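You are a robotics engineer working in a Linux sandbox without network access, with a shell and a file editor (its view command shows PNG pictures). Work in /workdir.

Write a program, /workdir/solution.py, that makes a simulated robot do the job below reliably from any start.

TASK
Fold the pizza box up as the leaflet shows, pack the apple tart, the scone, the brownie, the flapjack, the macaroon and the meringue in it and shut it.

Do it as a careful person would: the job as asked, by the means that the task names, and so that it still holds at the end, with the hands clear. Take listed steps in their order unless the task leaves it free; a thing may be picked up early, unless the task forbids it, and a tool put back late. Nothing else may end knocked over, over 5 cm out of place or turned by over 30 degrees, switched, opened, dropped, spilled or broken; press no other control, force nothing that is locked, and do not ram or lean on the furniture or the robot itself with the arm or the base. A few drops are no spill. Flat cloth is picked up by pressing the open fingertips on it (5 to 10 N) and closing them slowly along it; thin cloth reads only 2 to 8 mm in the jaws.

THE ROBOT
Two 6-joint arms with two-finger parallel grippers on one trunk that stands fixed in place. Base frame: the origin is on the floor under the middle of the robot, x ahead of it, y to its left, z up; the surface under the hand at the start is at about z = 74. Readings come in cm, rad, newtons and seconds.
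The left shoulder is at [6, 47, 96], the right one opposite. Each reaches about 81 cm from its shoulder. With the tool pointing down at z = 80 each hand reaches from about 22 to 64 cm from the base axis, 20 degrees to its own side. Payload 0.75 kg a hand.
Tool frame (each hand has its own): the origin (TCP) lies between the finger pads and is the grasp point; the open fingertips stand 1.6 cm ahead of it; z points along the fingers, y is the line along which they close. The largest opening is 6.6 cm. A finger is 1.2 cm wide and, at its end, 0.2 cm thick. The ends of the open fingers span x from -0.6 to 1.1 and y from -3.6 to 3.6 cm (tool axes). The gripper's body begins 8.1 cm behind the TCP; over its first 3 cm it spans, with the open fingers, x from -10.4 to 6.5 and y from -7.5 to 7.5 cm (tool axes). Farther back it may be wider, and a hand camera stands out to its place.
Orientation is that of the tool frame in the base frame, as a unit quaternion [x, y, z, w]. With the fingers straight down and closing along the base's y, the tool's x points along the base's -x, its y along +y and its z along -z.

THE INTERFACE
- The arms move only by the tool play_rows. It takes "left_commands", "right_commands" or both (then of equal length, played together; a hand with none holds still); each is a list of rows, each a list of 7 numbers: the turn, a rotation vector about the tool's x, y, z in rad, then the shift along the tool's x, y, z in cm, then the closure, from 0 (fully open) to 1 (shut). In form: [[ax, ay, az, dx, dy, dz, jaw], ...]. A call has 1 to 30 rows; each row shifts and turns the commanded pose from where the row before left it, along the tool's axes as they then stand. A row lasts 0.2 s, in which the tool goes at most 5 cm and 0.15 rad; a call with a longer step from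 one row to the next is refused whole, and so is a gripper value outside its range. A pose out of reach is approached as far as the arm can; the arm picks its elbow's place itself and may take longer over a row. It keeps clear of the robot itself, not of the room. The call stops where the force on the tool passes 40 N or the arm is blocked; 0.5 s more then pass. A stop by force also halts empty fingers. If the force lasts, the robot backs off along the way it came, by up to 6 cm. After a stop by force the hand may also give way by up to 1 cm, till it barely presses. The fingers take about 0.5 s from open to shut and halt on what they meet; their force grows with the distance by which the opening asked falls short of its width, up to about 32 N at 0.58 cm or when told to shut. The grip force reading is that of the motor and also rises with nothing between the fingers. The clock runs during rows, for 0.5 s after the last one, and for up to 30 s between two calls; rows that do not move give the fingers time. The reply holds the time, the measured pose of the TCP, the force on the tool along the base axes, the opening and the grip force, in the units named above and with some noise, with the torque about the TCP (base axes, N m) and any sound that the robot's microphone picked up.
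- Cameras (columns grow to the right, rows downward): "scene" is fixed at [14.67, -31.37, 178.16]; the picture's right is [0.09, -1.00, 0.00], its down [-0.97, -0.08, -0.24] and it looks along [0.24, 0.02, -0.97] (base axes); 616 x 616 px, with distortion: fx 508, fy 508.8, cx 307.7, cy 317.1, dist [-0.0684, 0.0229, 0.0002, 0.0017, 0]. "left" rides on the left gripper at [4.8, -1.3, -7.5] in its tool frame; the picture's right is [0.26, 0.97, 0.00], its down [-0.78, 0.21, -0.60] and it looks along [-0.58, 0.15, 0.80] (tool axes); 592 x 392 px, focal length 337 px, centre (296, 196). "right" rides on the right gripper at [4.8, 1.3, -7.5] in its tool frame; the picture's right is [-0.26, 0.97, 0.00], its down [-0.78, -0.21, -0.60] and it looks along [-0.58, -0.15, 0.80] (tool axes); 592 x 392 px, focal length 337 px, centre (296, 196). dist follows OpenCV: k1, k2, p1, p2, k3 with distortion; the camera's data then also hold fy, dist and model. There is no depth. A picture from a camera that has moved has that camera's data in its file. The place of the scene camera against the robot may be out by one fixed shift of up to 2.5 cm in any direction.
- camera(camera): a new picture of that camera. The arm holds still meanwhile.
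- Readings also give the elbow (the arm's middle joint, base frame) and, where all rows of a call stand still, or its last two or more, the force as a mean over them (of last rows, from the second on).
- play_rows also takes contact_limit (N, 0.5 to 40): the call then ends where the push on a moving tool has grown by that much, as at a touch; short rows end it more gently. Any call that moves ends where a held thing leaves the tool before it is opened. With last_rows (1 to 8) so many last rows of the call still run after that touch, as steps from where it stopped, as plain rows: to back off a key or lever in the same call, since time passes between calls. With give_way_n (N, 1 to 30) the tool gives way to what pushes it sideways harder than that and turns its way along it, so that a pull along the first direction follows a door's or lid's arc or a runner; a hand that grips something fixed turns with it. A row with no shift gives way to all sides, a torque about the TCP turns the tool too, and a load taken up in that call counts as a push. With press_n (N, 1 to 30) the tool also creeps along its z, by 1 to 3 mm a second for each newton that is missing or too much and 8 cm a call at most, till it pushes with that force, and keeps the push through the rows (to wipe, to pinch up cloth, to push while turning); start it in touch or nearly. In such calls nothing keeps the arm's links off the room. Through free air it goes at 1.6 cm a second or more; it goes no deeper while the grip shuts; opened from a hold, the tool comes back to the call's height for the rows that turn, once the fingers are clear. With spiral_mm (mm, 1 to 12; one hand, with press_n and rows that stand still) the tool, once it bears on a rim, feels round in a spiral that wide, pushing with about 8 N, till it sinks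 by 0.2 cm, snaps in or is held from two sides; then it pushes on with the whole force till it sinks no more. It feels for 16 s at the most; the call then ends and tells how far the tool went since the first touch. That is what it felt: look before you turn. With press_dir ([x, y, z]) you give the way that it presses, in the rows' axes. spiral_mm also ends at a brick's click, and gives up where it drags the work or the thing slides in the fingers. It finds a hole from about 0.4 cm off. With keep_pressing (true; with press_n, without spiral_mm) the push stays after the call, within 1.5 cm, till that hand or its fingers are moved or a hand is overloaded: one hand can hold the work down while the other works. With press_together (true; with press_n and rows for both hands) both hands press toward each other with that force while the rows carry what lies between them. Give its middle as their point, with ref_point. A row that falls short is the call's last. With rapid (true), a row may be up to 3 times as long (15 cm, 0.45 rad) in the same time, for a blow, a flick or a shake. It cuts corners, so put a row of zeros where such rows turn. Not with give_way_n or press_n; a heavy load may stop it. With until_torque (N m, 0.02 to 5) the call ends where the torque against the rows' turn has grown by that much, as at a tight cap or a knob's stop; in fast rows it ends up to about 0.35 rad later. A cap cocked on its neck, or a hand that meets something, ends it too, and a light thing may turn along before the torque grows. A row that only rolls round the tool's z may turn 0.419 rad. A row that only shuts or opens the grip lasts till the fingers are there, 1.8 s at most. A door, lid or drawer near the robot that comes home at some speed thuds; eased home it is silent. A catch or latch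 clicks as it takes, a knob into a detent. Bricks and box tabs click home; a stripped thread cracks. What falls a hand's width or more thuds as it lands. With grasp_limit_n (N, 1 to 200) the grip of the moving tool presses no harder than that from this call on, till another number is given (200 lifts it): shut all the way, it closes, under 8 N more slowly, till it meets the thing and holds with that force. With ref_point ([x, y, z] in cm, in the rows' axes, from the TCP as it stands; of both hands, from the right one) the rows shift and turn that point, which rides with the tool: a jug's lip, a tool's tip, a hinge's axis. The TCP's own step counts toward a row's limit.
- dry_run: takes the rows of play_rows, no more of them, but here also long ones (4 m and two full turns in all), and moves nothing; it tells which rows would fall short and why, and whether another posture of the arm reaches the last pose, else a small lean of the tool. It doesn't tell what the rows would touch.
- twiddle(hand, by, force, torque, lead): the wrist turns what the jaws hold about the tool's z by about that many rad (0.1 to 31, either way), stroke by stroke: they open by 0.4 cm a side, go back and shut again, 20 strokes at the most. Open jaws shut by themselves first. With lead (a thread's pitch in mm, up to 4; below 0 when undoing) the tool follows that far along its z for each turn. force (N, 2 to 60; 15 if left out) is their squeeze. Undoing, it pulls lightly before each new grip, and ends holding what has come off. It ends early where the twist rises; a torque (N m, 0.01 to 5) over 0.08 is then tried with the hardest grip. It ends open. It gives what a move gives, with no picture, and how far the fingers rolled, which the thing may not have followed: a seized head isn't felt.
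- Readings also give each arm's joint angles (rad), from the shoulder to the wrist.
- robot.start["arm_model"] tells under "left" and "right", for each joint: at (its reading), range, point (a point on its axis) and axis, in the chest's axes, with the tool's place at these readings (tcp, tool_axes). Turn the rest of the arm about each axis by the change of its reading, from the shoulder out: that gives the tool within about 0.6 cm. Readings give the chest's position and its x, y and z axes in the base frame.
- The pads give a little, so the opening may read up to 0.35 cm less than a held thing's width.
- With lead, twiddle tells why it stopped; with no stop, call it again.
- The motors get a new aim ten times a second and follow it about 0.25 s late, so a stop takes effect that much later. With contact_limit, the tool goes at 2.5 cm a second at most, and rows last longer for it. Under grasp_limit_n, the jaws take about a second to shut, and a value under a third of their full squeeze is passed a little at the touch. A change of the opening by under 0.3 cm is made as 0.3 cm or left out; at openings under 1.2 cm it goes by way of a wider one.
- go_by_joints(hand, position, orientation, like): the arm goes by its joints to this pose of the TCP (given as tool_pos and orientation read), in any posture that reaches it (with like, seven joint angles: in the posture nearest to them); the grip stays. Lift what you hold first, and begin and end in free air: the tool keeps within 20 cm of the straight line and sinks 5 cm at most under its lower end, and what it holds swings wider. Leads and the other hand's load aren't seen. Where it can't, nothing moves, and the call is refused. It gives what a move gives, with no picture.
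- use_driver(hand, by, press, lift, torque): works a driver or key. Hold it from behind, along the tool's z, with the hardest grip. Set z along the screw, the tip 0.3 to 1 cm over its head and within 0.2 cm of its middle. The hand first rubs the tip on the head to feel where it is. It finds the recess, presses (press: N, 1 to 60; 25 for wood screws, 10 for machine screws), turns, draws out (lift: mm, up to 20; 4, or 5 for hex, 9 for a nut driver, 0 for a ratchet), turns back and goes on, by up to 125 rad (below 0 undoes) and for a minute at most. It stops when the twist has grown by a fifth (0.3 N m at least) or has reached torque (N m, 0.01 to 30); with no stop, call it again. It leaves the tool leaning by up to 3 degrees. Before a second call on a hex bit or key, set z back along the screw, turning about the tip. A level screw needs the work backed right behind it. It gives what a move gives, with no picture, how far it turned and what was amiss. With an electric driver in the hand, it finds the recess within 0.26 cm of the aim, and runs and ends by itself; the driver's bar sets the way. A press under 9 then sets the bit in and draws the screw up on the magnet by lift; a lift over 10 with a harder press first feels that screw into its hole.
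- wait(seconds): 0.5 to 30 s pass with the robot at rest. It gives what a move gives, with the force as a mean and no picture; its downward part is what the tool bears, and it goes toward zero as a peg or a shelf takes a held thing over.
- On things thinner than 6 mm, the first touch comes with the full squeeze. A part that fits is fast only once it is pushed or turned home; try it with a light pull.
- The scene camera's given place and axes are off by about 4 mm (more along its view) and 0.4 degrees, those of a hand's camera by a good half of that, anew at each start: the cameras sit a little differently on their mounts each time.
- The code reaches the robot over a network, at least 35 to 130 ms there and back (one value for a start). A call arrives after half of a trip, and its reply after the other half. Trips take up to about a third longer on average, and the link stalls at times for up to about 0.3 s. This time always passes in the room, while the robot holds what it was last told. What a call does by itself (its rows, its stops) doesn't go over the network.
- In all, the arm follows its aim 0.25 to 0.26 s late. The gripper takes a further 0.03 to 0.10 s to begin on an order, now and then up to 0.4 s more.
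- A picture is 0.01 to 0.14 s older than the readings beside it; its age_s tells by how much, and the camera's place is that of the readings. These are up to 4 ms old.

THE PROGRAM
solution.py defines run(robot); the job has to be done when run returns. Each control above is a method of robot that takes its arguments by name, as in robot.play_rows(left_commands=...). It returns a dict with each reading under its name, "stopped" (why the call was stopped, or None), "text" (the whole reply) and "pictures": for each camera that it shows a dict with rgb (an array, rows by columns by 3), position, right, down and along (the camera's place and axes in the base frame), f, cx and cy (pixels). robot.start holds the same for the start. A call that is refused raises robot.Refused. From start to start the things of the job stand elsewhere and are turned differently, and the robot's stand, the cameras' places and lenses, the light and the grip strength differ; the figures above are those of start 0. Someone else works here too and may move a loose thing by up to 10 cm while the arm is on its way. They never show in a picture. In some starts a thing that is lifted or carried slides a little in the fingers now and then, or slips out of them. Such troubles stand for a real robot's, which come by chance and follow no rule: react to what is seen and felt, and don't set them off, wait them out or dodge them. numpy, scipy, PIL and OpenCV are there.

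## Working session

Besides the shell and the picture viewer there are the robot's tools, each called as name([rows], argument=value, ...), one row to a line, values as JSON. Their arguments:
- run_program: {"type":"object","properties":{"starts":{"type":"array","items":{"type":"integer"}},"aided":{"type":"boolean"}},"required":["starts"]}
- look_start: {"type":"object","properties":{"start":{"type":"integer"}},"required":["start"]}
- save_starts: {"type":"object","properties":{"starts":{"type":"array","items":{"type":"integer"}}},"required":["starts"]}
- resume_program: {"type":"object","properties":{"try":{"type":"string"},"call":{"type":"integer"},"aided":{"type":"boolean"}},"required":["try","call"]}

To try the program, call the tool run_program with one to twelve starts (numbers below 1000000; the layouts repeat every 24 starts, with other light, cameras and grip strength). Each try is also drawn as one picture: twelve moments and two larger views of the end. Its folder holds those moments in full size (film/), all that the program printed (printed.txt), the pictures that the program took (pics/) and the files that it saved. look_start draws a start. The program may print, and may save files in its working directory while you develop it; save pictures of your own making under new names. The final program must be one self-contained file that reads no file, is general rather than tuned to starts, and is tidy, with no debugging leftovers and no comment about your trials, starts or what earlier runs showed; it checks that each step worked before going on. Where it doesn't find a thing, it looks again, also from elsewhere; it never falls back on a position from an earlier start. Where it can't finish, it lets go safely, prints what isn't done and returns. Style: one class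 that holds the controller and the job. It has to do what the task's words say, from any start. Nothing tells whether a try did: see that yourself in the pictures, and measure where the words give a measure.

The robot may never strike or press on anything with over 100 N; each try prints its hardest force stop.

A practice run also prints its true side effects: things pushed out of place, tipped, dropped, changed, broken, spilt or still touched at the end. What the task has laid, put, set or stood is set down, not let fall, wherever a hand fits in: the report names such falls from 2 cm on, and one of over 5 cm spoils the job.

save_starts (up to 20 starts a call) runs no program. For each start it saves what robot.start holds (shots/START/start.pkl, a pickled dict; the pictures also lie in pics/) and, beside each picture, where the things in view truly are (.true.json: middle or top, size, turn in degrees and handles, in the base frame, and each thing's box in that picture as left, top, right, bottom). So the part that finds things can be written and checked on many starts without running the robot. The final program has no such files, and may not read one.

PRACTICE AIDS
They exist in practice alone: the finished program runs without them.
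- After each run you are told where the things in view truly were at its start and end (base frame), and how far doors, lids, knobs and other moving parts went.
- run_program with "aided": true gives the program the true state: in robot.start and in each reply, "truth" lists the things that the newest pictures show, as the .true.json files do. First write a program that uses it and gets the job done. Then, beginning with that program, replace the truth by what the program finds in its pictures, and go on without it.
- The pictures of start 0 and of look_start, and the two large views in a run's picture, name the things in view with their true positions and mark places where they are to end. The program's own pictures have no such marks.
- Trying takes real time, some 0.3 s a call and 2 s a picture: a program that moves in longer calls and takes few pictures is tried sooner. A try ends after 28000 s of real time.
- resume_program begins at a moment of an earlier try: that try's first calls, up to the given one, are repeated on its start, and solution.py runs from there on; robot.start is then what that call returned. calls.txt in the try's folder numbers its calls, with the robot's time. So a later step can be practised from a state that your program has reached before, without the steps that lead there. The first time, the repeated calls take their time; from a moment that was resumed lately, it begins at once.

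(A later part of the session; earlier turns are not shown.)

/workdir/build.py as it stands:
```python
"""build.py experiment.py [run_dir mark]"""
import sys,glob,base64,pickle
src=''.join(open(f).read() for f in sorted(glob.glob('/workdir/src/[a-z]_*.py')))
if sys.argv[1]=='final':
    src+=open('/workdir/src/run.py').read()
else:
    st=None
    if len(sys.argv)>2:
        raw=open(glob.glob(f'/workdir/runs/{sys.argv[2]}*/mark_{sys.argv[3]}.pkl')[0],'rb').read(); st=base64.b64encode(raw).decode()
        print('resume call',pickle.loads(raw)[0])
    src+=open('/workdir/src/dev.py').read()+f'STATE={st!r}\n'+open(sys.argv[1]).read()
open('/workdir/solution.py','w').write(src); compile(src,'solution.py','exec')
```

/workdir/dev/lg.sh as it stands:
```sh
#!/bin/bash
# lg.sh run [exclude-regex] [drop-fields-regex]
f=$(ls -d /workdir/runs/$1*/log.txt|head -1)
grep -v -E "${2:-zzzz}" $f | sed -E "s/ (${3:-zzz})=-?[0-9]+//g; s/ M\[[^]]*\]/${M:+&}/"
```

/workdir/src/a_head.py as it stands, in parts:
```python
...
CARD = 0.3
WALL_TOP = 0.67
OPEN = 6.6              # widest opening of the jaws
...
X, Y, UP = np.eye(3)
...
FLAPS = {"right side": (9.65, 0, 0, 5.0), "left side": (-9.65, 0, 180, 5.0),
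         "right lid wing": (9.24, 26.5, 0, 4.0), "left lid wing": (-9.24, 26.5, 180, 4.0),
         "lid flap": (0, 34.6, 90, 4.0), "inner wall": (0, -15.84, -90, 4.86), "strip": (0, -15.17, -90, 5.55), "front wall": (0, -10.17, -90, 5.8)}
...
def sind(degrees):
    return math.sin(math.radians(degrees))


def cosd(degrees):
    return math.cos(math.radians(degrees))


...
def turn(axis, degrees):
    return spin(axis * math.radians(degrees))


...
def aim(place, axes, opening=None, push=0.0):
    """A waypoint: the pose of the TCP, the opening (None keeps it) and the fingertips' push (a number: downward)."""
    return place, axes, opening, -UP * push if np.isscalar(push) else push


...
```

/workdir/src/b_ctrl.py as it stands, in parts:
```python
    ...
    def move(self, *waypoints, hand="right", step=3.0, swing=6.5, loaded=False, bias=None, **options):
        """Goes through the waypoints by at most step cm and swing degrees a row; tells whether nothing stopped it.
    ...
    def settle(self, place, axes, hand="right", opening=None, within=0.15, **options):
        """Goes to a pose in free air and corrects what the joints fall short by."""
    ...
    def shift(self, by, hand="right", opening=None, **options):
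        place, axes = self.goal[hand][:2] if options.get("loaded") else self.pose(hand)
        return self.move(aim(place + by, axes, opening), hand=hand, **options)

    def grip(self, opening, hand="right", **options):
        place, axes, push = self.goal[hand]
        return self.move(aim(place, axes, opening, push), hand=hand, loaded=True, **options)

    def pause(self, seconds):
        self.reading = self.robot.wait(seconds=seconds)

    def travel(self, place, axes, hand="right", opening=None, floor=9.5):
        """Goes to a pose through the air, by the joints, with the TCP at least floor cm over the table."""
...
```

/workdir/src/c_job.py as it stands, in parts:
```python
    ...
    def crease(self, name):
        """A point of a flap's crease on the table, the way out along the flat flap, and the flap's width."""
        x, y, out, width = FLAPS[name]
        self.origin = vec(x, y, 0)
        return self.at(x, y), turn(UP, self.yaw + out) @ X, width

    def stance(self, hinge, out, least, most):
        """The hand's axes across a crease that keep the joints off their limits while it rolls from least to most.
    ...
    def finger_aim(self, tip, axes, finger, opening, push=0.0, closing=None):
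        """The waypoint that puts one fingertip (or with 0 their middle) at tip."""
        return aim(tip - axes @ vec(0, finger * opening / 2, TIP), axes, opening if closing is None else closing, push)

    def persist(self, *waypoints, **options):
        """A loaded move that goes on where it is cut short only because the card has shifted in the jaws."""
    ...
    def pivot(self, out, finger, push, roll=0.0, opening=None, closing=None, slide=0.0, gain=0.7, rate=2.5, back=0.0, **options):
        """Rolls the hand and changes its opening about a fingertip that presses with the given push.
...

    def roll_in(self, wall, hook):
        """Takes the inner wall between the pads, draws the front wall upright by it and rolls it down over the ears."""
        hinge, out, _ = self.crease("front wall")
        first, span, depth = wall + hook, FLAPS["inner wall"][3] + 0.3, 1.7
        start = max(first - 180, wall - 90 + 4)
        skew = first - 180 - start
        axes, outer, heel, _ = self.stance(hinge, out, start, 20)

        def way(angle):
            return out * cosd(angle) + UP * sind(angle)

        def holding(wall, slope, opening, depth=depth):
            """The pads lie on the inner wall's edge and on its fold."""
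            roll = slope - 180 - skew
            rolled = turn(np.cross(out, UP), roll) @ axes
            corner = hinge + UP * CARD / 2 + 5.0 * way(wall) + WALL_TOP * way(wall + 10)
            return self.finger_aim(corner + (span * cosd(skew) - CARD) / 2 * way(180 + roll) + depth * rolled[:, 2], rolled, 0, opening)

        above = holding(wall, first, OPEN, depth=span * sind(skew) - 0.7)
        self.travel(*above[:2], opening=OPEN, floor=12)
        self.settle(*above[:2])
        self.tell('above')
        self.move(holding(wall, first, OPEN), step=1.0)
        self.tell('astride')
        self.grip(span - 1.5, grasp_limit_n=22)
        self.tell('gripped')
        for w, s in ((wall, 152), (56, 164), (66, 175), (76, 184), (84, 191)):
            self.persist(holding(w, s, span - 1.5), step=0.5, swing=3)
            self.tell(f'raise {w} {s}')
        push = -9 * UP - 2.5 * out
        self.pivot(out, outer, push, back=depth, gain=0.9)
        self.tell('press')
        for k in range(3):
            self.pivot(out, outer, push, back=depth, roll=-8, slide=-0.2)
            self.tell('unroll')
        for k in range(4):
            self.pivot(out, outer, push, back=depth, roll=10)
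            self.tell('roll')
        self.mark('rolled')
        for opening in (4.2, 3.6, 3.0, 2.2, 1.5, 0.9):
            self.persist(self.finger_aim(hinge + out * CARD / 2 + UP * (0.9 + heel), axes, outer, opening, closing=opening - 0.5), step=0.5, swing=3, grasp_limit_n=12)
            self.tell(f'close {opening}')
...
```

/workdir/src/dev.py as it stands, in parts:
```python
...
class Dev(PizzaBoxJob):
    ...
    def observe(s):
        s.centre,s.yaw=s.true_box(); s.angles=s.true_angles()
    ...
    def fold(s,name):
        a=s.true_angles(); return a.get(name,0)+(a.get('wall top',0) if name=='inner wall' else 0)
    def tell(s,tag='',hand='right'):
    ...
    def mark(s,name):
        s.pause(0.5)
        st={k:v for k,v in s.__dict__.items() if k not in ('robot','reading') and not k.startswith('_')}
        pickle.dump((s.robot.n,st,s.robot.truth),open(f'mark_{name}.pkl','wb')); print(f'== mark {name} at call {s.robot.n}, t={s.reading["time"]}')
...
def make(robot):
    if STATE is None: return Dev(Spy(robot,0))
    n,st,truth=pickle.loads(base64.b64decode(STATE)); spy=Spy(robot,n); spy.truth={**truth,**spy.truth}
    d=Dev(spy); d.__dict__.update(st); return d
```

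resume_program(try="runs/037_start9", call=389, aided=true)

```text
start 9: the program ran to its end; ended at 708 s after 32 calls; force stops 0; side effects: bake box inner is still touched; picture: runs/042_start9/film.png
truly, at the start (base frame, cm): pizza box middle [51.5, -33.4, 74.1], turned 176.0 degrees; apple tart middle [40.4, 6.2, 74.9], turned -104.0 degrees; pizza box inside top [51.5, -33.5, 74.3], turned 176.0 degrees; scone middle [38.5, -1.5, 75.2], turned -29.0 degrees; brownie middle [49.2, 6.7, 75.0], turned -88.0 degrees; flapjack middle [49.5, 0.7, 74.9], turned -17.0 degrees; macaroon middle [58.0, 3.3, 75.2], turned -73.0 degrees; meringue middle [53.5, -8.6, 75.2], turned -98.0 degrees; folded green t-shirt middle [45.6, 86.1, 77.0], turned -89.0 degrees; folded blue t-shirt middle [46.1, 86.6, 75.0], turned -91.0 degrees; pizza box right front ear middle [40.2, -19.8, 74.1], turned to -0.0 degrees (shut 90.0, open 0.0); pizza box right side middle [39.4, -32.6, 74.1], turned to 0.0 degrees (shut 90.0, open 0.0); pizza box wall top middle [52.6, -17.9, 74.1], turned to -0.0 degrees (shut 90.0, open 0.0); pizza box inner wall middle [52.7, -15.1, 74.1], turned to 0.0 degrees (shut 90.0, open 0.0); pizza box front wall middle [52.4, -20.7, 74.1], turned to -0.0 degrees (shut 90.0, open 0.0); pizza box right back ear middle [38.6, -45.2, 74.1], turned to 0.0 degrees (shut 90.0, open 0.0)
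truly, at the end (base frame, cm): pizza box middle [43.2, -53.1, 74.2], turned -178.0 degrees; apple tart middle [40.4, 6.2, 74.9], turned -104.0 degrees; pizza box inside top [43.2, -53.2, 74.3], turned -178.0 degrees; scone middle [38.5, -1.5, 75.2], turned -29.0 degrees; brownie middle [49.2, 6.7, 75.0], turned -88.0 degrees; flapjack middle [49.5, 0.7, 74.9], turned -17.0 degrees; macaroon middle [58.0, 3.3, 75.2], turned -73.0 degrees; meringue middle [53.5, -8.6, 75.2], turned -98.0 degrees; pizza box inner wall middle [42.7, -39.6, 79.8], turned to 74.5 degrees (shut 90.0, open 0.0); pizza box wall top middle [42.6, -38.6, 77.4], turned to 7.3 degrees (shut 90.0, open 0.0); pizza box front wall middle [42.7, -40.9, 75.6], turned to 36.4 degrees (shut 90.0, open 0.0); pizza box left front ear middle [50.3, -42.2, 77.3], turned to 74.0 degrees (shut 90.0, open 0.0); pizza box right front ear middle [35.2, -42.7, 77.3], turned to 72.5 degrees (shut 90.0, open 0.0); pizza box left side middle [53.5, -52.7, 76.6], turned to 75.9 degrees (shut 90.0, open 0.0); pizza box right side middle [32.9, -53.5, 76.6], turned to 75.4 degrees (shut 90.0, open 0.0); pizza box back wall middle [43.7, -65.7, 74.2], turned to 0.1 degrees (shut 90.0, open 0.0)
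truly, parts that move: pizza box right front ear turns from 90 (shut) to 0 (open) degrees: -0 at the start, -0 to 109.3 on the way, 72.5 at the end; pizza box right side turns from 90 (shut) to 0 (open) degrees: 0 at the start, 0 to 77.8 on the way, 75.4 at the end; pizza box wall top turns from 90 (shut) to 0 (open) degrees: -0 at the start, -0 to 14.9 on the way, 7.3 at the end; pizza box inner wall turns from 90 (shut) to 0 (open) degrees: 0 at the start, 0 to 102.1 on the way, 74.5 at the end; pizza box front wall turns from 90 (shut) to 0 (open) degrees: -0 at the start, -0 to 65 on the way, 36.4 at the end; pizza box right back ear turns from 90 (shut) to 0 (open) degrees: 0 at the start, -0.9 to 0 on the way, -0.9 at the end; pizza box left side turns from 90 (shut) to 0 (open) degrees: 75.3 at the start, 75.3 to 77.9 on the way, 75.9 at the end; pizza box back wall turns from 90 (shut) to 0 (open) degrees: -0 at the start, -0.1 to 0.6 on the way, 0.1 at the end
== mark rolled at call 409, t=693.9
== mark pinched at call 417, t=705.2
```

```bash
cd /workdir && dev/lg.sh 042 zzz "Ls|Lfe"
```

```text
392 above: op 6.61/0 F[1 1 -3] [-0. -0.3 9.2][-0. -5.5 5.1] box 42.4,-48.8,182.2 Rfe=74 Rs=75 Wt=7 Iw=75 Fw=48
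393 astride: op 6.61/0 F[1 0 2] [-0.3 1.4 6.7][-0.3 -3.8 2.7] box 42.4,-48.8,182.2 Rfe=74 Rs=75 Wt=7 Iw=75 Fw=48
394 gripped: op 4.59/19 F[1 0 0] [-0.2 -0.1 5.9][-0.3 -3.7 3.1] box 42.4,-49.6,182.3 z74.6 t2 Rfe=73 Rs=75 Wt=4 Iw=88 Fw=36
395 raise 47.6 152: op 4.54/17 F[3 1 0] [-0.5 0.6 4.2][-0.5 -3.7 2.9] box 42.4,-49.1,182.5 Rfe=80 Rs=75 Wt=6 Iw=102 Fw=45
396 raise 56 164: op 4.51/16 F[2 -1 1] [-0.6 1.5 4. ][-0.7 -3. 3.6] box 42.3,-48.9,182.8 Rfe=96 Rs=75 Wt=6 Iw=102 Fw=56
397 raise 66 175: op 4.45/18 F[2 0 0] [-0.7 2. 3.7][-0.8 -2.4 4.2] box 42.4,-48.8,183.0 Rfe=109 Rs=78 Wt=6 Iw=102 Fw=65
  [398] STOP row 3: the held thing left the tool; the commanded pose is now the mea
399 raise 76 184: op 3.61/0 F[3 0 -2] [-0.6 0. 2.9][-0.8 -3.4 3.9] box 42.4,-51.0,185.2 Rfe=79 Rs=78 Wt=8 Iw=93 Fw=54
400 raise 84 191: op 3.61/0 F[-2 0 1] [-0.8 -0.2 3. ][-1. -3.5 4.5] box 42.4,-51.6,185.4 Rfe=78 Rs=78 Wt=8 Iw=93 Fw=50
401 press: op 3.61/1 F[1 1 2] [-0.6 -0.5 2.7][-0.8 -3.8 4.1] box 42.4,-52.2,185.5 Rfe=76 Rs=78 Wt=8 Iw=93 Fw=46
402 unroll: op 3.61/0 F[4 0 -2] [-0.1 -0.9 2. ][-0.3 -4.3 3. ] box 42.3,-53.5,185.8 Rfe=74 Rs=78 Wt=8 Iw=92 Fw=42
403 unroll: op 3.61/0 F[3 0 -2] [0.1 -0.7 2.2][-0.2 -4.3 2.6] box 42.4,-54.4,185.7 Rfe=73 Rs=78 Wt=8 Iw=92 Fw=42
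404 unroll: op 3.61/0 F[-1 0 -2] [0.5 -0.6 2.4][0.1 -4.2 2.3] box 42.4,-55.0,185.9 Rfe=73 Rs=78 Wt=8 Iw=92 Fw=42
405 roll: op 3.61/0 F[1 0 1] [0.3 -0.8 2. ][0. -4.4 2.6] box 42.4,-55.1,185.9 Rfe=73 Rs=78 Wt=8 Iw=92 Fw=42
406 roll: op 3.67/3 F[-2 -1 7] [0.4 -0.9 1.4][0.1 -4.4 2.5] box 42.4,-55.2,185.8 Rfe=73 Rs=77 Wt=8 Iw=92 Fw=42
407 roll: op 3.78/6 F[-5 -4 25] [0.3 -0.7 1.5][0. -4.1 3.2] box 42.4,-55.2,185.8 Rfe=75 Rs=76 Wt=11 Iw=92 Fw=47
408 roll: op 3.81/6 F[-9 -6 31] [0.3 -0.4 1.6][-0.1 -3.4 3.9] box 42.4,-55.2,185.8 Rfe=79 Rs=75 Wt=12 Iw=89 Fw=57
410 close 4.2: op 3.61/0 F[-4 -1 1] [-0. -1.7 1.5][-0.1 -5.3 1.5] box 43.1,-54.4,182.8 Rfe=73 Rs=75 Wt=9 Iw=89 Fw=34
411 close 3.6: op 3.02/0 F[-3 0 1] [-0. -2. 1.5][-0. -5. 1.4] box 43.1,-54.2,182.5 Rfe=73 Rs=75 Wt=8 Iw=88 Fw=30
412 close 3.0: op 2.63/3 F[-3 -2 2] [0. -2.2 1.5][-0. -4.8 1.5] box 43.1,-54.0,182.5 Rfe=73 Rs=75 Wt=9 Iw=88 Fw=30
413 close 2.2: op 2.49/8 F[-5 0 12] [-0. -2.3 1.5][-0.1 -4.8 1.5] box 43.1,-53.8,182.6 Rfe=73 Rs=75 Wt=9 Iw=87 Fw=30
414 close 1.5: op 2.35/10 F[-4 -2 6] [-0.1 -2.4 1.7][-0.1 -4.8 1.7] box 43.2,-53.5,182.3 Rfe=72 Rs=75 Wt=10 Iw=85 Fw=30
415 close 0.9: op 2.32/9 F[-4 -3 6] [-0. -2.4 1.7][-0.1 -4.8 1.7] box 43.2,-53.3,182.3 Rfe=72 Rs=75 Wt=10 Iw=84 Fw=30
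416 pinch: op 2.16/32 F[-3 -3 11] [-0.1 -2.5 1.7][-0.1 -4.7 1.7] box 43.2,-53.3,182.3 Rfe=72 Rs=75 Wt=15 Iw=76 Fw=30
419 open: op 2.97/0 F[-1 -1 3] [-0.1 -2.3 2. ][-0.2 -5.2 2. ] box 43.2,-53.3,182.3 Rfe=72 Rs=75 Wt=8 Iw=74 Fw=36
420 up: op 2.97/0 F[0 0 -2] [-0.2 -2.2 7.4][-0.2 -5.1 7.4] box 43.2,-53.1,182.3 Rfe=72 Rs=75 Wt=7 Iw=74 Fw=36
```

```bash
cd /workdir && cat >> src/c_job.py <<'E'

    def press_hook(self, wall, hook, hold=2):
        """Presses the inner wall down on the ears with one fingertip, which levers the front wall and the sides upright."""
        hinge, out, _ = self.crease("front wall")
        axes, outer, heel, _ = self.stance(hinge, out, -3, 3)

        def way(angle):
            return out * cosd(angle) + UP * sind(angle)

        def leading(wall, slope, opening=OPEN, clear=0.0):
            tip = hinge + UP * (CARD / 2 + heel) + 5.0 * way(wall) + WALL_TOP * way(wall + 9) + 3.7 * way(slope) + (CARD / 2 + clear) * way(slope - 90)
            return self.finger_aim(tip, axes, -outer, opening)

        above = leading(wall, wall + hook, clear=1.0)
        self.travel(above[0] + 2 * UP, axes, opening=OPEN, floor=11.5)
        self.settle(*above[:2])
        path = [leading(wall, wall + hook), leading(wall + 3, 155), leading(62, 170), leading(76, 187), leading(84, 197, 5.2), leading(88, 203, 4.4)]
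        for w in path:
            self.move(w, step=0.5, loaded=True, grasp_limit_n=20)
            self.tell('lead')
        while hold > 0:
            self.pause(min(hold, 30))
            hold -= 30
        self.tell('held')
        self.move(*path[-2::-1], above, aim(above[0] + 2 * UP, axes), step=0.7, loaded=True)
        self.tell('off')
E
cat > tmp/e.py <<'E'
def run(robot):
    d=make(robot); d.observe()
    for hold in (2,30,90):
        d.press_hook(d.fold('front wall'),d.fold('inner wall'),hold); d.mark(f'hold{hold}'); d.observe(); d.tell('after')
    d.pause(20); d.tell('later')
E
python3 build.py tmp/e.py 037 front3
```

```text
resume call 389
```

resume_program(try="runs/037_start9", call=389, aided=true)

```text
start 9: the program ran to its end; ended at 854 s after 38 calls; force stops 0; side effects: none; picture: runs/043_start9/film.png
truly, at the start (base frame, cm): pizza box middle [51.5, -33.4, 74.1], turned 176.0 degrees; apple tart middle [40.4, 6.2, 74.9], turned -104.0 degrees; pizza box inside top [51.5, -33.5, 74.3], turned 176.0 degrees; scone middle [38.5, -1.5, 75.2], turned -29.0 degrees; brownie middle [49.2, 6.7, 75.0], turned -88.0 degrees; flapjack middle [49.5, 0.7, 74.9], turned -17.0 degrees; macaroon middle [58.0, 3.3, 75.2], turned -73.0 degrees; meringue middle [53.5, -8.6, 75.2], turned -98.0 degrees; folded green t-shirt middle [45.6, 86.1, 77.0], turned -89.0 degrees; folded blue t-shirt middle [46.1, 86.6, 75.0], turned -91.0 degrees; pizza box right front ear middle [40.2, -19.8, 74.1], turned to -0.0 degrees (shut 90.0, open 0.0); pizza box right side middle [39.4, -32.6, 74.1], turned to 0.0 degrees (shut 90.0, open 0.0); pizza box wall top middle [52.6, -17.9, 74.1], turned to -0.0 degrees (shut 90.0, open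 0.0); pizza box inner wall middle [52.7, -15.1, 74.1], turned to 0.0 degrees (shut 90.0, open 0.0); pizza box front wall middle [52.4, -20.7, 74.1], turned to -0.0 degrees (shut 90.0, open 0.0); pizza box right back ear middle [38.6, -45.2, 74.1], turned to 0.0 degrees (shut 90.0, open 0.0)
truly, at the end (base frame, cm): pizza box middle [42.4, -48.4, 74.2], turned -178.0 degrees; apple tart middle [40.4, 6.2, 74.9], turned -104.0 degrees; pizza box inside top [42.4, -48.5, 74.3], turned -178.0 degrees; scone middle [38.5, -1.5, 75.2], turned -29.0 degrees; brownie middle [49.2, 6.7, 75.0], turned -88.0 degrees; flapjack middle [49.5, 0.7, 74.9], turned -17.0 degrees; macaroon middle [58.0, 3.3, 75.2], turned -73.0 degrees; meringue middle [53.5, -8.6, 75.2], turned -98.0 degrees; pizza box inner wall middle [41.8, -35.0, 79.7], turned to 78.8 degrees (shut 90.0, open 0.0); pizza box wall top middle [41.8, -33.9, 77.3], turned to 7.1 degrees (shut 90.0, open 0.0); pizza box front wall middle [41.9, -36.2, 75.6], turned to 36.2 degrees (shut 90.0, open 0.0); pizza box left front ear middle [49.1, -37.6, 77.0], turned to 77.4 degrees (shut 90.0, open 0.0); pizza box right front ear middle [34.8, -38.2, 77.0], turned to 78.1 degrees (shut 90.0, open 0.0); pizza box left side middle [52.4, -47.9, 76.6], turned to 82.3 degrees (shut 90.0, open 0.0); pizza box right side middle [32.4, -48.8, 76.6], turned to 82.0 degrees (shut 90.0, open 0.0); folded green t-shirt middle [45.6, 86.1, 77.0], turned -89.0 degrees
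truly, parts that move: pizza box right front ear turns from 90 (shut) to 0 (open) degrees: -0 at the start, -0 to 134.4 on the way, 78.1 at the end; pizza box right side turns from 90 (shut) to 0 (open) degrees: 0 at the start, 0 to 92.8 on the way, 82 at the end; pizza box wall top turns from 90 (shut) to 0 (open) degrees: -0 at the start, -0 to 10.1 on the way, 7.1 at the end; pizza box inner wall turns from 90 (shut) to 0 (open) degrees: 0 at the start, 0 to 107.9 on the way, 78.8 at the end; pizza box front wall turns from 90 (shut) to 0 (open) degrees: -0 at the start, -0 to 86.1 on the way, 36.2 at the end; pizza box right back ear turns from 90 (shut) to 0 (open) degrees: 0 at the start, -0.9 to 0 on the way, -0.9 at the end; pizza box left side turns from 90 (shut) to 0 (open) degrees: 75.3 at the start, 75 to 92.6 on the way, 82.3 at the end; pizza box back wall turns from 90 (shut) to 0 (open) degrees: -0 at the start, -0 to -0 on the way, -0 at the end
== mark hold2 at call 401, t=680.7
== mark hold30 at call 412, t=725.0
== mark hold90 at call 426, t=833.0
```

```bash
cd /workdir && dev/lg.sh 043 zzz "Ls|Lfe"
```

```text
393 lead: op 6.61/0 F[1 0 1] [0. -1.7 7.3][-0. -8.3 7.3] box 42.4,-48.8,182.2 Rfe=74 Rs=75 Wt=7 Iw=77 Fw=48
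394 lead: op 6.61/0 F[1 1 2] [-0.1 -0.6 6.4][-0.1 -7.2 6.4] box 42.4,-49.0,182.2 Rfe=74 Rs=75 Wt=8 Iw=95 Fw=48
395 lead: op 6.58/0 F[0 3 12] [-0.1 0.2 6.3][-0.1 -6.4 6.3] box 42.4,-49.0,182.2 Rfe=85 Rs=74 Wt=8 Iw=96 Fw=55
396 lead: op 6.61/0 F[-2 -1 12] [-0.1 2.2 5.8][-0.2 -4.4 5.8] box 42.4,-49.0,182.2 Rfe=114 Rs=79 Wt=8 Iw=96 Fw=74
397 lead: op 5.24/0 F[-3 -2 12] [-0.1 3.1 5.2][-0.2 -2.2 5.2] box 42.4,-49.0,182.2 Rfe=130 Rs=89 Wt=9 Iw=98 Fw=83
398 lead: op 4.45/1 F[-5 0 19] [-0.2 3.3 5. ][-0.3 -1.1 5. ] box 42.4,-48.9,182.3 Rfe=134 Rs=93 Wt=9 Iw=98 Fw=86
399 held: op 4.45/1 F[-5 -1 21] [-0.2 3.4 5. ][-0.3 -1.1 5. ] box 42.4,-48.9,182.3 Rfe=134 Rs=93 Wt=9 Iw=98 Fw=86
400 off: op 6.58/0 F[1 -1 -3] [-0.2 -2.3 9.8][-0.2 -8.8 9.8] box 42.4,-48.6,182.3 Rfe=80 Rs=82 Wt=9 Iw=93 Fw=48
401 after: op 6.58/0 F[0 0 -3] [-0.2 -2.3 9.8][-0.2 -8.8 9.9] box 42.4,-48.6,182.3 Rfe=80 Rs=82 Wt=9 Iw=93 Fw=48
404 lead: op 6.58/0 F[1 0 3] [0.1 -0.7 6.3][0.1 -7.3 6.4] box 42.4,-48.6,182.3 Rfe=80 Rs=82 Wt=9 Iw=94 Fw=48
405 lead: op 6.55/0 F[1 0 2] [0.2 -0.4 6.1][0.2 -6.9 6.2] box 42.4,-48.6,182.2 Rfe=80 Rs=82 Wt=9 Iw=98 Fw=49
406 lead: op 6.55/0 F[2 2 8] [0.2 0.6 5.9][0.2 -5.9 6. ] box 42.4,-48.7,182.2 Rfe=87 Rs=81 Wt=9 Iw=101 Fw=56
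407 lead: op 6.58/0 F[-2 0 9] [0.2 2.2 5.5][0.1 -4.4 5.5] box 42.4,-48.7,182.2 Rfe=107 Rs=84 Wt=9 Iw=101 Fw=71
408 lead: op 5.18/0 F[0 2 5] [0.1 2.4 5.1][0.1 -2.7 5.1] box 42.4,-48.7,182.2 Rfe=111 Rs=90 Wt=10 Iw=105 Fw=74
409 lead: op 4.42/0 F[-3 3 13] [0.1 2.6 4.9][0.1 -1.8 4.9] box 42.4,-48.7,182.2 Rfe=112 Rs=92 Wt=10 Iw=107 Fw=76
410 held: op 4.45/0 F[-2 1 11] [0.1 3.1 4.7][0.1 -1.4 4.7] box 42.5,-48.7,182.2 Rfe=111 Rs=92 Wt=10 Iw=106 Fw=82
411 off: op 6.55/0 F[0 0 -3] [0.2 -1. 9.2][0.2 -7.5 9.2] box 42.5,-48.4,182.2 Rfe=78 Rs=82 Wt=8 Iw=85 Fw=42
412 after: op 6.55/0 F[0 0 -3] [0.2 -1. 9.3][0.1 -7.5 9.3] box 42.5,-48.4,182.2 Rfe=78 Rs=82 Wt=8 Iw=85 Fw=42
416 lead: op 6.55/0 F[0 0 2] [0.1 -1.8 6.8][0.1 -8.4 6.7] box 42.5,-48.4,182.2 Rfe=78 Rs=82 Wt=8 Iw=86 Fw=42
417 lead: op 6.55/0 F[1 1 2] [0. -0.8 6. ][0. -7.4 5.9] box 42.5,-48.4,182.2 Rfe=78 Rs=82 Wt=9 Iw=101 Fw=44
418 lead: op 6.55/0 F[1 2 2] [-0. 0.3 6. ][0. -6.2 6. ] box 42.5,-48.9,182.3 Rfe=84 Rs=81 Wt=9 Iw=102 Fw=52
419 lead: op 6.55/0 F[-2 1 10] [-0.1 1.7 5.7][-0.1 -4.8 5.6] box 42.5,-48.9,182.3 Rfe=103 Rs=83 Wt=9 Iw=102 Fw=66
420 lead: op 5.18/0 F[1 1 7] [-0.1 2.2 5.1][-0. -3. 5.1] box 42.5,-48.9,182.3 Rfe=110 Rs=90 Wt=10 Iw=106 Fw=71
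421 lead: op 4.40/0 F[-1 2 17] [-0.1 2.4 4.9][-0.1 -2. 4.9] box 42.5,-48.9,182.3 Rfe=111 Rs=92 Wt=10 Iw=108 Fw=73
424 held: op 4.42/0 F[1 0 9] [-0.1 3. 4.6][-0. -1.5 4.6] box 42.5,-48.9,182.3 Rfe=107 Rs=92 Wt=10 Iw=107 Fw=80
425 off: op 6.61/0 F[0 0 -3] [-0. -2.3 9.3][-0.1 -9. 9.2] box 42.4,-48.4,182.6 Rfe=78 Rs=82 Wt=7 Iw=79 Fw=36
426 after: op 6.61/0 F[0 0 -2] [-0. -2.4 9.3][-0.1 -9. 9.3] box 42.4,-48.4,182.6 Rfe=78 Rs=82 Wt=7 Iw=79 Fw=36
427 later: op 6.61/0 F[1 0 -2] [-0.4 -2.5 9.7][-0.4 -9.1 9.7] box 42.4,-48.4,182.6 Rfe=78 Rs=82 Wt=7 Iw=79 Fw=36
```

```bash
cd /workdir && python3 - <<'E'
s=open('src/c_job.py').read()
s=s.replace("FLAPS[\"inner wall\"][3] + 0.3, 1.7","FLAPS[\"inner wall\"][3] + 0.3, 1.5")
s=s.replace("start = max(first - 180, wall - 90 + 4)","start = -31")
s=s.replace("((wall, 152), (56, 164), (66, 175), (76, 184), (84, 191))","((52, 160), (62, 173), (72, 183), (81, 192))")
open('src/c_job.py','w').write(s)
E
cat > tmp/e.py <<'E'
def run(robot):
    d=make(robot); d.observe()
    d.roll_in(d.fold('front wall'),d.fold('inner wall'))
    d.mark('pinched')
    d.robot.camera(camera='right')
    d.grip(3.0); d.tell('open')
    d.shift(6*UP); d.tell('up')
E
python3 build.py tmp/e.py 043 hold2
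```

```text
resume call 401
```

resume_program(try="runs/043_start9", call=401, aided=true)

```text
start 9: the program ran to its end; ended at 724 s after 29 calls; force stops 0; side effects: none; picture: runs/044_start9/film.png
truly, at the start (base frame, cm): pizza box middle [51.5, -33.4, 74.1], turned 176.0 degrees; apple tart middle [40.4, 6.2, 74.9], turned -104.0 degrees; pizza box inside top [51.5, -33.5, 74.3], turned 176.0 degrees; scone middle [38.5, -1.5, 75.2], turned -29.0 degrees; brownie middle [49.2, 6.7, 75.0], turned -88.0 degrees; flapjack middle [49.5, 0.7, 74.9], turned -17.0 degrees; macaroon middle [58.0, 3.3, 75.2], turned -73.0 degrees; meringue middle [53.5, -8.6, 75.2], turned -98.0 degrees; folded green t-shirt middle [45.6, 86.1, 77.0], turned -89.0 degrees; folded blue t-shirt middle [46.1, 86.6, 75.0], turned -91.0 degrees; pizza box right front ear middle [40.2, -19.8, 74.1], turned to -0.0 degrees (shut 90.0, open 0.0); pizza box right side middle [39.4, -32.6, 74.1], turned to 0.0 degrees (shut 90.0, open 0.0); pizza box wall top middle [52.6, -17.9, 74.1], turned to -0.0 degrees (shut 90.0, open 0.0); pizza box inner wall middle [52.7, -15.1, 74.1], turned to 0.0 degrees (shut 90.0, open 0.0); pizza box front wall middle [52.4, -20.7, 74.1], turned to -0.0 degrees (shut 90.0, open 0.0); pizza box right back ear middle [38.6, -45.2, 74.1], turned to 0.0 degrees (shut 90.0, open 0.0)
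truly, at the end (base frame, cm): pizza box middle [41.2, -52.3, 74.1], turned -177.0 degrees; apple tart middle [40.4, 6.2, 74.9], turned -104.0 degrees; pizza box inside top [41.2, -52.4, 74.3], turned -177.0 degrees; scone middle [38.5, -1.5, 75.2], turned -29.0 degrees; brownie middle [49.2, 6.7, 75.0], turned -88.0 degrees; flapjack middle [49.5, 0.7, 74.9], turned -17.0 degrees; macaroon middle [58.0, 3.3, 75.2], turned -73.0 degrees; meringue middle [53.5, -8.6, 75.2], turned -98.0 degrees; pizza box inner wall middle [40.6, -39.2, 80.0], turned to 74.5 degrees (shut 90.0, open 0.0); pizza box wall top middle [40.5, -38.1, 77.7], turned to 6.7 degrees (shut 90.0, open 0.0); pizza box front wall middle [40.6, -40.2, 75.8], turned to 40.7 degrees (shut 90.0, open 0.0); pizza box left front ear middle [47.9, -41.5, 77.0], turned to 77.4 degrees (shut 90.0, open 0.0); pizza box right front ear middle [33.6, -42.2, 77.0], turned to 78.0 degrees (shut 90.0, open 0.0); pizza box left side middle [51.2, -51.8, 76.6], turned to 81.9 degrees (shut 90.0, open 0.0); pizza box right side middle [31.2, -52.7, 76.6], turned to 81.9 degrees (shut 90.0, open 0.0); pizza box back wall middle [41.8, -64.9, 74.2], turned to 0.1 degrees (shut 90.0, open 0.0)
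truly, parts that move: pizza box right front ear turns from 90 (shut) to 0 (open) degrees: -0 at the start, -0 to 134.4 on the way, 78 at the end; pizza box right side turns from 90 (shut) to 0 (open) degrees: 0 at the start, 0 to 92.8 on the way, 81.9 at the end; pizza box wall top turns from 90 (shut) to 0 (open) degrees: -0 at the start, -0 to 13.4 on the way, 6.7 at the end; pizza box inner wall turns from 90 (shut) to 0 (open) degrees: 0 at the start, 0 to 110.9 on the way, 74.5 at the end; pizza box front wall turns from 90 (shut) to 0 (open) degrees: -0 at the start, -0 to 86.1 on the way, 40.7 at the end; pizza box right back ear turns from 90 (shut) to 0 (open) degrees: 0 at the start, -0.9 to 0 on the way, -0.9 at the end; pizza box left side turns from 90 (shut) to 0 (open) degrees: 75.3 at the start, 75 to 92.6 on the way, 81.9 at the end; pizza box back wall turns from 90 (shut) to 0 (open) degrees: -0 at the start, -0.1 to 0.8 on the way, 0.1 at the end
== mark rolled at call 419, t=710.5
== mark pinched at call 427, t=721.3
```

```bash
cd /workdir && dev/lg.sh 044 zzz "Ls|Lfe"
```

```text
404 above: op 6.58/0 F[3 2 -3] [0.1 0.9 7.9][0. -4.7 4.5] box 42.4,-48.6,182.3 Rfe=80 Rs=82 Wt=9 Iw=93 Fw=48
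405 astride: op 6.58/0 F[1 1 1] [0.2 1.8 6.2][0.2 -3.9 2.8] box 42.4,-48.6,182.3 Rfe=80 Rs=82 Wt=9 Iw=93 Fw=48
406 gripped: op 4.79/20 F[1 0 1] [0.3 0.5 5.5][0.3 -3.6 3.1] box 42.4,-49.2,182.0 z74.4 t1 Rfe=78 Rs=82 Wt=6 Iw=102 Fw=42
407 raise 52 160: op 4.76/20 F[4 2 -2] [0.2 1. 5.1][0.2 -3.5 3.4] box 42.5,-49.2,182.2 z74.4 t1 Rfe=84 Rs=82 Wt=6 Iw=108 Fw=46
408 raise 62 173: op 4.76/20 F[4 0 -3] [0. 2.1 4.5][0. -2.6 3.8] box 42.5,-48.9,182.2 Rfe=104 Rs=83 Wt=6 Iw=108 Fw=60
409 raise 72 183: op 4.76/20 F[4 1 -2] [-0.1 2.9 4.2][-0.2 -1.9 4.3] box 42.4,-48.8,182.9 Rfe=117 Rs=87 Wt=6 Iw=108 Fw=70
410 raise 81 192: op 4.68/17 F[0 0 4] [-0.2 3.2 3.6][-0.2 -1.4 4.5] box 42.3,-48.9,183.8 Rfe=125 Rs=92 Wt=6 Iw=107 Fw=77
411 press: op 4.68/19 F[1 2 10] [-0.2 3.3 3.6][-0.3 -1.3 4.5] box 42.3,-48.9,183.8 Rfe=125 Rs=92 Wt=6 Iw=107 Fw=77
412 unroll: op 4.56/19 F[-2 1 3] [-0. 3.1 3.7][-0.2 -1.5 3.9] box 42.0,-49.9,183.6 Rfe=87 Rs=85 Wt=6 Iw=106 Fw=74
413 unroll: op 4.54/18 F[-2 1 2] [0.1 2.8 4. ][-0. -1.7 3.6] box 41.7,-50.8,183.5 Rfe=86 Rs=85 Wt=5 Iw=106 Fw=69
414 unroll: op 4.54/17 F[-3 -1 1] [0.2 2.2 4.2][0.1 -2.2 3.2] box 41.1,-52.1,183.2 Rfe=85 Rs=84 Wt=6 Iw=106 Fw=61
415 roll: op 4.48/19 F[2 1 10] [0.1 2.4 3.4][-0. -2.1 3.1] box 41.1,-52.1,183.2 Rfe=89 Rs=90 Wt=9 Iw=111 Fw=65
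416 roll: op 4.45/18 F[1 1 6] [-0.1 2. 2.7][-0.2 -2.4 3.2] box 41.1,-52.1,183.2 Rfe=89 Rs=90 Wt=9 Iw=111 Fw=65
417 roll: op 4.28/18 F[0 3 7] [-0.1 1.5 2. ][-0.3 -2.6 3.2] box 41.1,-52.1,183.3 Rfe=89 Rs=90 Wt=9 Iw=111 Fw=65
  [418] STOP row 6: the held thing left the tool; the commanded pose is now the mea
418 roll: op 3.53/1 F[-2 2 4] [-0.1 -0.1 1.2][-0.2 -3.3 2.8] box 41.0,-53.1,183.6 Rfe=84 Rs=82 Wt=9 Iw=93 Fw=63
420 close 4.2: op 3.86/0 F[-2 0 1] [-2.2 -0.8 1.5][-2.2 -4.6 1.5] box 41.1,-53.5,183.6 Rfe=78 Rs=82 Wt=8 Iw=89 Fw=41
421 close 3.6: op 3.05/0 F[-2 -1 1] [-2.2 -1.4 1.5][-2.2 -4.5 1.5] box 41.0,-53.5,183.5 Rfe=78 Rs=82 Wt=8 Iw=88 Fw=36
422 close 3.0: op 2.60/6 F[-6 -2 4] [-2.2 -1.8 1.6][-2.2 -4.4 1.6] box 41.1,-53.4,183.5 Rfe=78 Rs=82 Wt=8 Iw=83 Fw=36
423 close 2.2: op 2.52/10 F[-6 -2 8] [-2.2 -1.8 1.6][-2.2 -4.3 1.6] box 41.1,-53.2,183.3 Rfe=78 Rs=82 Wt=8 Iw=81 Fw=37
424 close 1.5: op 2.49/9 F[-3 -4 5] [-2.1 -1.8 1.7][-2.2 -4.3 1.6] box 41.1,-52.9,183.2 Rfe=78 Rs=82 Wt=9 Iw=80 Fw=37
425 close 0.9: op 2.46/10 F[-3 -4 8] [-2.1 -1.9 1.6][-2.2 -4.3 1.6] box 41.1,-52.9,183.0 Rfe=78 Rs=82 Wt=9 Iw=80 Fw=36
426 pinch: op 2.30/32 F[-4 -4 13] [-2.2 -1.9 1.7][-2.2 -4.2 1.7] box 41.1,-52.9,183.0 Rfe=78 Rs=82 Wt=13 Iw=73 Fw=37
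429 open: op 3.02/0 F[-2 -1 5] [-2.2 -1.5 2. ][-2.2 -4.5 1.9] box 41.1,-52.8,182.9 Rfe=78 Rs=82 Wt=8 Iw=75 Fw=41
430 up: op 3.02/0 F[0 0 -3] [-2. -1.6 7.6][-2. -4.6 7.6] box 41.2,-52.3,182.7 Rfe=78 Rs=82 Wt=7 Iw=74 Fw=41
```

```bash
cd /workdir && python3 - <<'E'
s=open('src/c_job.py').read()
i=s.index('    def roll_in('); j=s.index('    def press_hook(')
s=s[:i]+'''    def roll_in(self, wall, hook):
        """Takes the inner wall between the pads, draws the front wall upright by it and rolls it down over the ears."""
        hinge, out, _ = self.crease("front wall")
        first, span = wall + hook, FLAPS["inner wall"][3] + 0.3
        axes, outer, heel, _ = self.stance(hinge, out, -31, 8)

        def way(angle):
            return out * cosd(angle) + UP * sind(angle)

        def holding(wall, roll, slip=0.0, depth=1.3, opening=None):
            """The pads lie on the inner wall's edge and on its fold, which has slid by slip along its pad."""
            rolled, across = turn(np.cross(out, UP), roll) @ axes, math.sqrt(span ** 2 - slip ** 2)
            corner = hinge + UP * CARD / 2 + 5.0 * way(wall) + WALL_TOP * way(wall + 10)
            return self.finger_aim(corner + (across - CARD) / 2 * way(180 + roll) + (depth + slip) * rolled[:, 2], rolled, 0,
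                                   opening or across - 1.2)

        above = holding(wall, -31, depth=-1.0, opening=OPEN)
        self.travel(*above[:2], opening=OPEN, floor=12)
        self.settle(*above[:2])
        self.move(holding(wall, -31, opening=OPEN), step=1.0)
        self.tell('astride')
        self.grip(span - 1.2, grasp_limit_n=25)
        self.tell('gripped')
        for w, r, slip in ((52, -20, 0), (62, -7, 0), (72, 3, 0.1), (75, -3, 0.6), (82, -8, 1.0), (89, -13, 1.35), (97, -16, 1.7), (97, 0, 1.9), (97, 0, 2.5), (97, 0, 3.1), (97, 0, 3.7)):
            self.persist(holding(w, r, slip), step=0.5, swing=3)
            self.tell(f'raise {w} {r} {slip}')
        self.mark('rolled')
        for opening in (3.0, 2.2, 1.5, 0.9):
            self.persist(self.finger_aim(hinge - out * 0.5 + UP * (0.9 + heel), axes, outer, opening, closing=opening - 0.5), step=0.5, swing=3)
            self.tell(f'close {opening}')
        self.grip(0, grasp_limit_n=200)
        self.tell('pinch')

'''+s[j:]
open('src/c_job.py','w').write(s)
E
python3 build.py tmp/e.py 043 hold2
```

```text
resume call 401
```

resume_program(try="runs/043_start9", call=401, aided=true)

```text
start 9: the program ran to its end; ended at 715 s after 27 calls; force stops 0; side effects: none; picture: runs/045_start9/film.png
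truly, at the start (base frame, cm): pizza box middle [51.5, -33.4, 74.1], turned 176.0 degrees; apple tart middle [40.4, 6.2, 74.9], turned -104.0 degrees; pizza box inside top [51.5, -33.5, 74.3], turned 176.0 degrees; scone middle [38.5, -1.5, 75.2], turned -29.0 degrees; brownie middle [49.2, 6.7, 75.0], turned -88.0 degrees; flapjack middle [49.5, 0.7, 74.9], turned -17.0 degrees; macaroon middle [58.0, 3.3, 75.2], turned -73.0 degrees; meringue middle [53.5, -8.6, 75.2], turned -98.0 degrees; folded green t-shirt middle [45.6, 86.1, 77.0], turned -89.0 degrees; folded blue t-shirt middle [46.1, 86.6, 75.0], turned -91.0 degrees; pizza box right front ear middle [40.2, -19.8, 74.1], turned to -0.0 degrees (shut 90.0, open 0.0); pizza box right side middle [39.4, -32.6, 74.1], turned to 0.0 degrees (shut 90.0, open 0.0); pizza box wall top middle [52.6, -17.9, 74.1], turned to -0.0 degrees (shut 90.0, open 0.0); pizza box inner wall middle [52.7, -15.1, 74.1], turned to 0.0 degrees (shut 90.0, open 0.0); pizza box front wall middle [52.4, -20.7, 74.1], turned to -0.0 degrees (shut 90.0, open 0.0); pizza box right back ear middle [38.6, -45.2, 74.1], turned to 0.0 degrees (shut 90.0, open 0.0)
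truly, at the end (base frame, cm): pizza box middle [43.0, -52.8, 74.2], turned -178.0 degrees; apple tart middle [40.4, 6.2, 74.9], turned -104.0 degrees; pizza box inside top [43.0, -52.9, 74.3], turned -178.0 degrees; scone middle [38.5, -1.5, 75.2], turned -29.0 degrees; brownie middle [49.2, 6.7, 75.0], turned -88.0 degrees; flapjack middle [49.5, 0.7, 74.9], turned -17.0 degrees; macaroon middle [58.0, 3.3, 75.2], turned -73.0 degrees; meringue middle [53.5, -8.6, 75.2], turned -98.0 degrees; pizza box inner wall middle [42.5, -39.5, 80.8], turned to 51.3 degrees (shut 90.0, open 0.0); pizza box front wall middle [42.5, -40.9, 76.0], turned to 47.5 degrees (shut 90.0, open 0.0); pizza box left front ear middle [50.0, -42.0, 77.2], turned to 77.5 degrees (shut 90.0, open 0.0); pizza box right front ear middle [35.2, -42.7, 77.2], turned to 78.2 degrees (shut 90.0, open 0.0); pizza box left side middle [53.2, -52.3, 76.6], turned to 77.6 degrees (shut 90.0, open 0.0); pizza box right side middle [32.9, -53.2, 76.6], turned to 77.9 degrees (shut 90.0, open 0.0); pizza box back wall middle [43.6, -65.4, 74.1], turned to -0.0 degrees (shut 90.0, open 0.0); pizza box left back ear middle [53.8, -65.0, 76.6], turned to -1.0 degrees (shut 90.0, open 0.0)
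truly, parts that move: pizza box right front ear turns from 90 (shut) to 0 (open) degrees: -0 at the start, -0 to 114.6 on the way, 78.2 at the end; pizza box right side turns from 90 (shut) to 0 (open) degrees: 0 at the start, 0 to 90.1 on the way, 77.9 at the end; pizza box wall top turns from 90 (shut) to 0 (open) degrees: -0 at the start, -0 to 13.1 on the way, 6.2 at the end; pizza box inner wall turns from 90 (shut) to 0 (open) degrees: 0 at the start, 0 to 112.8 on the way, 51.3 at the end; pizza box front wall turns from 90 (shut) to 0 (open) degrees: -0 at the start, -0 to 70.8 on the way, 47.5 at the end; pizza box right back ear turns from 90 (shut) to 0 (open) degrees: 0 at the start, 0 to 0 on the way, 0 at the end; pizza box left side turns from 90 (shut) to 0 (open) degrees: 82.3 at the start, 77.6 to 90.2 on the way, 77.6 at the end; pizza box back wall turns from 90 (shut) to 0 (open) degrees: -0 at the start, -3.3 to 0.3 on the way, -0 at the end
== mark rolled at call 419, t=704.4
== mark pinched at call 425, t=711.2
```

```bash
cd /workdir && dev/lg.sh 045 zzz "Ls|Lfe"
```

```text
405 astride: op 6.58/0 F[1 0 2] [0. 1.6 6.2][0.1 -4. 2.8] box 42.4,-48.6,182.3 Rfe=80 Rs=82 Wt=9 Iw=93 Fw=48
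406 gripped: op 4.82/26 F[0 0 1] [0.1 0.7 5.6][0.1 -3.5 3.1] box 42.4,-48.9,182.3 Rfe=79 Rs=82 Wt=7 Iw=98 Fw=45
407 raise 52 -20 0: op 4.79/24 F[3 2 -1] [-0. 1. 5.][-0. -3.5 3.3] box 42.4,-49.0,182.5 z74.3 t1 Rfe=83 Rs=82 Wt=7 Iw=106 Fw=48
408 raise 62 -7 0: op 4.79/24 F[2 0 1] [-0.2 2.1 4.6][-0.2 -2.6 4. ] box 42.4,-48.9,182.5 Rfe=101 Rs=83 Wt=7 Iw=106 Fw=61
409 raise 72 3 0.1: op 4.79/24 F[3 -1 3] [-0.3 2.9 4.2][-0.3 -1.9 4.4] box 42.5,-48.9,182.5 Rfe=115 Rs=88 Wt=7 Iw=107 Fw=71
410 raise 75 -3 0.6: op 4.73/22 F[-4 0 6] [-0.2 2.5 4.2][-0.3 -2.3 4. ] box 42.3,-49.1,182.6 Rfe=104 Rs=88 Wt=7 Iw=109 Fw=66
411 raise 82 -8 1.0: op 4.65/20 F[-3 0 1] [-0.1 2.2 4.2][-0.2 -2.4 3.6] box 42.7,-50.3,183.6 Rfe=98 Rs=88 Wt=6 Iw=111 Fw=62
412 raise 89 -13 1.35: op 4.62/20 F[-4 0 3] [-0.1 1.8 4.3][-0.2 -2.7 3.3] box 42.8,-51.5,183.8 Rfe=91 Rs=88 Wt=6 Iw=111 Fw=56
413 raise 97 -16 1.7: op 4.62/19 F[-4 1 6] [-0. 1.7 4.3][-0.1 -2.8 3. ] box 43.0,-52.3,183.9 Rfe=88 Rs=88 Wt=6 Iw=112 Fw=54
414 raise 97 0 1.9: op 4.51/22 F[0 -1 13] [-0.3 1.6 3.3][-0.4 -2.9 3.2] box 43.0,-52.3,183.9 Rfe=91 Rs=90 Wt=8 Iw=113 Fw=57
415 raise 97 0 2.5: op 4.45/20 F[2 2 15] [-0.3 1.2 2.7][-0.4 -3.3 2.7] box 43.0,-52.2,183.9 z75.2 t6 Rfe=88 Rs=90 Wt=8 Iw=113 Fw=57 Bw=-3
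  [416] STOP row 2: the held thing left the tool; the commanded pose is now the mea
417 raise 97 0 3.1: op 2.97/1 F[-1 1 1] [-0.3 -1.4 1.3][-0.4 -4.4 1.4] box 42.8,-53.8,184.6 Rfe=78 Rs=82 Wt=7 Iw=92 Fw=37
418 raise 97 0 3.7: op 2.52/7 F[-5 -1 11] [-0.3 -1.4 1.5][-0.4 -3.9 1.5] box 43.0,-53.7,184.1 Rfe=78 Rs=82 Wt=9 Iw=79 Fw=43
420 close 3.0: op 2.55/0 F[-3 -1 2] [-0.4 -1.5 1.7][-0.5 -4. 1.8] box 43.0,-53.4,183.8 Rfe=78 Rs=81 Wt=9 Iw=75 Fw=43
421 close 2.2: op 2.13/22 F[-6 -3 15] [-0.4 -1.6 1.8][-0.5 -3.7 1.8] box 43.0,-53.4,183.6 Rfe=78 Rs=81 Wt=10 Iw=69 Fw=45
422 close 1.5: op 2.13/19 F[-4 -5 13] [-0.4 -1.6 1.9][-0.5 -3.7 1.8] box 43.0,-53.4,183.5 Rfe=78 Rs=81 Wt=10 Iw=68 Fw=45
423 close 0.9: op 2.02/23 F[-6 -6 14] [-0.5 -1.6 1.9][-0.5 -3.6 1.9] box 43.0,-53.2,183.0 Rfe=78 Rs=81 Wt=11 Iw=65 Fw=46
424 pinch: op 1.93/29 F[-7 -6 17] [-0.4 -1.6 2. ][-0.5 -3.5 2. ] box 43.0,-53.2,182.9 Rfe=78 Rs=80 Wt=13 Iw=61 Fw=47
427 open: op 3.00/0 F[-1 -1 4] [-0.6 -0.5 2.6][-0.6 -3.5 2.6] box 43.1,-52.8,182.5 Rfe=78 Rs=78 Wt=6 Iw=51 Fw=50
428 up: op 3.00/0 F[-1 0 -2] [-0.3 -1.6 7.8][-0.3 -4.6 7.8] box 43.0,-52.8,182.5 Rfe=78 Rs=78 Wt=6 Iw=51 Fw=48
```

```bash
cd /workdir && python3 - <<'E'
s=open('src/c_job.py').read()
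i=s.index("        while hold > 0:")
s=s[:i]+"        return hinge, out, axes, outer\n"
s=s.replace("3.7 * way(slope)","4.0 * way(slope)").replace("leading(84, 197, 5.2), leading(88, 203, 4.4)]","leading(84, 197, 5.2), leading(90, 203, 4.0)]")
open('src/c_job.py','w').write(s)
E
cat > tmp/e.py <<'E'
def run(robot):
    d=make(robot); d.observe()
    hinge,out,axes,outer=d.press_hook(d.fold('front wall'),d.fold('inner wall')); d.mark('pressed')
    for k in range(14):
        d.pivot(out,-outer,-25*UP,closing=d.opening()-0.6,grasp_limit_n=8); d.tell('push')
        d.pause(12); d.tell('wait')
        if d.fold('inner wall')>135: break
E
python3 build.py tmp/e.py 043 hold2
```

```text
resume call 401
```

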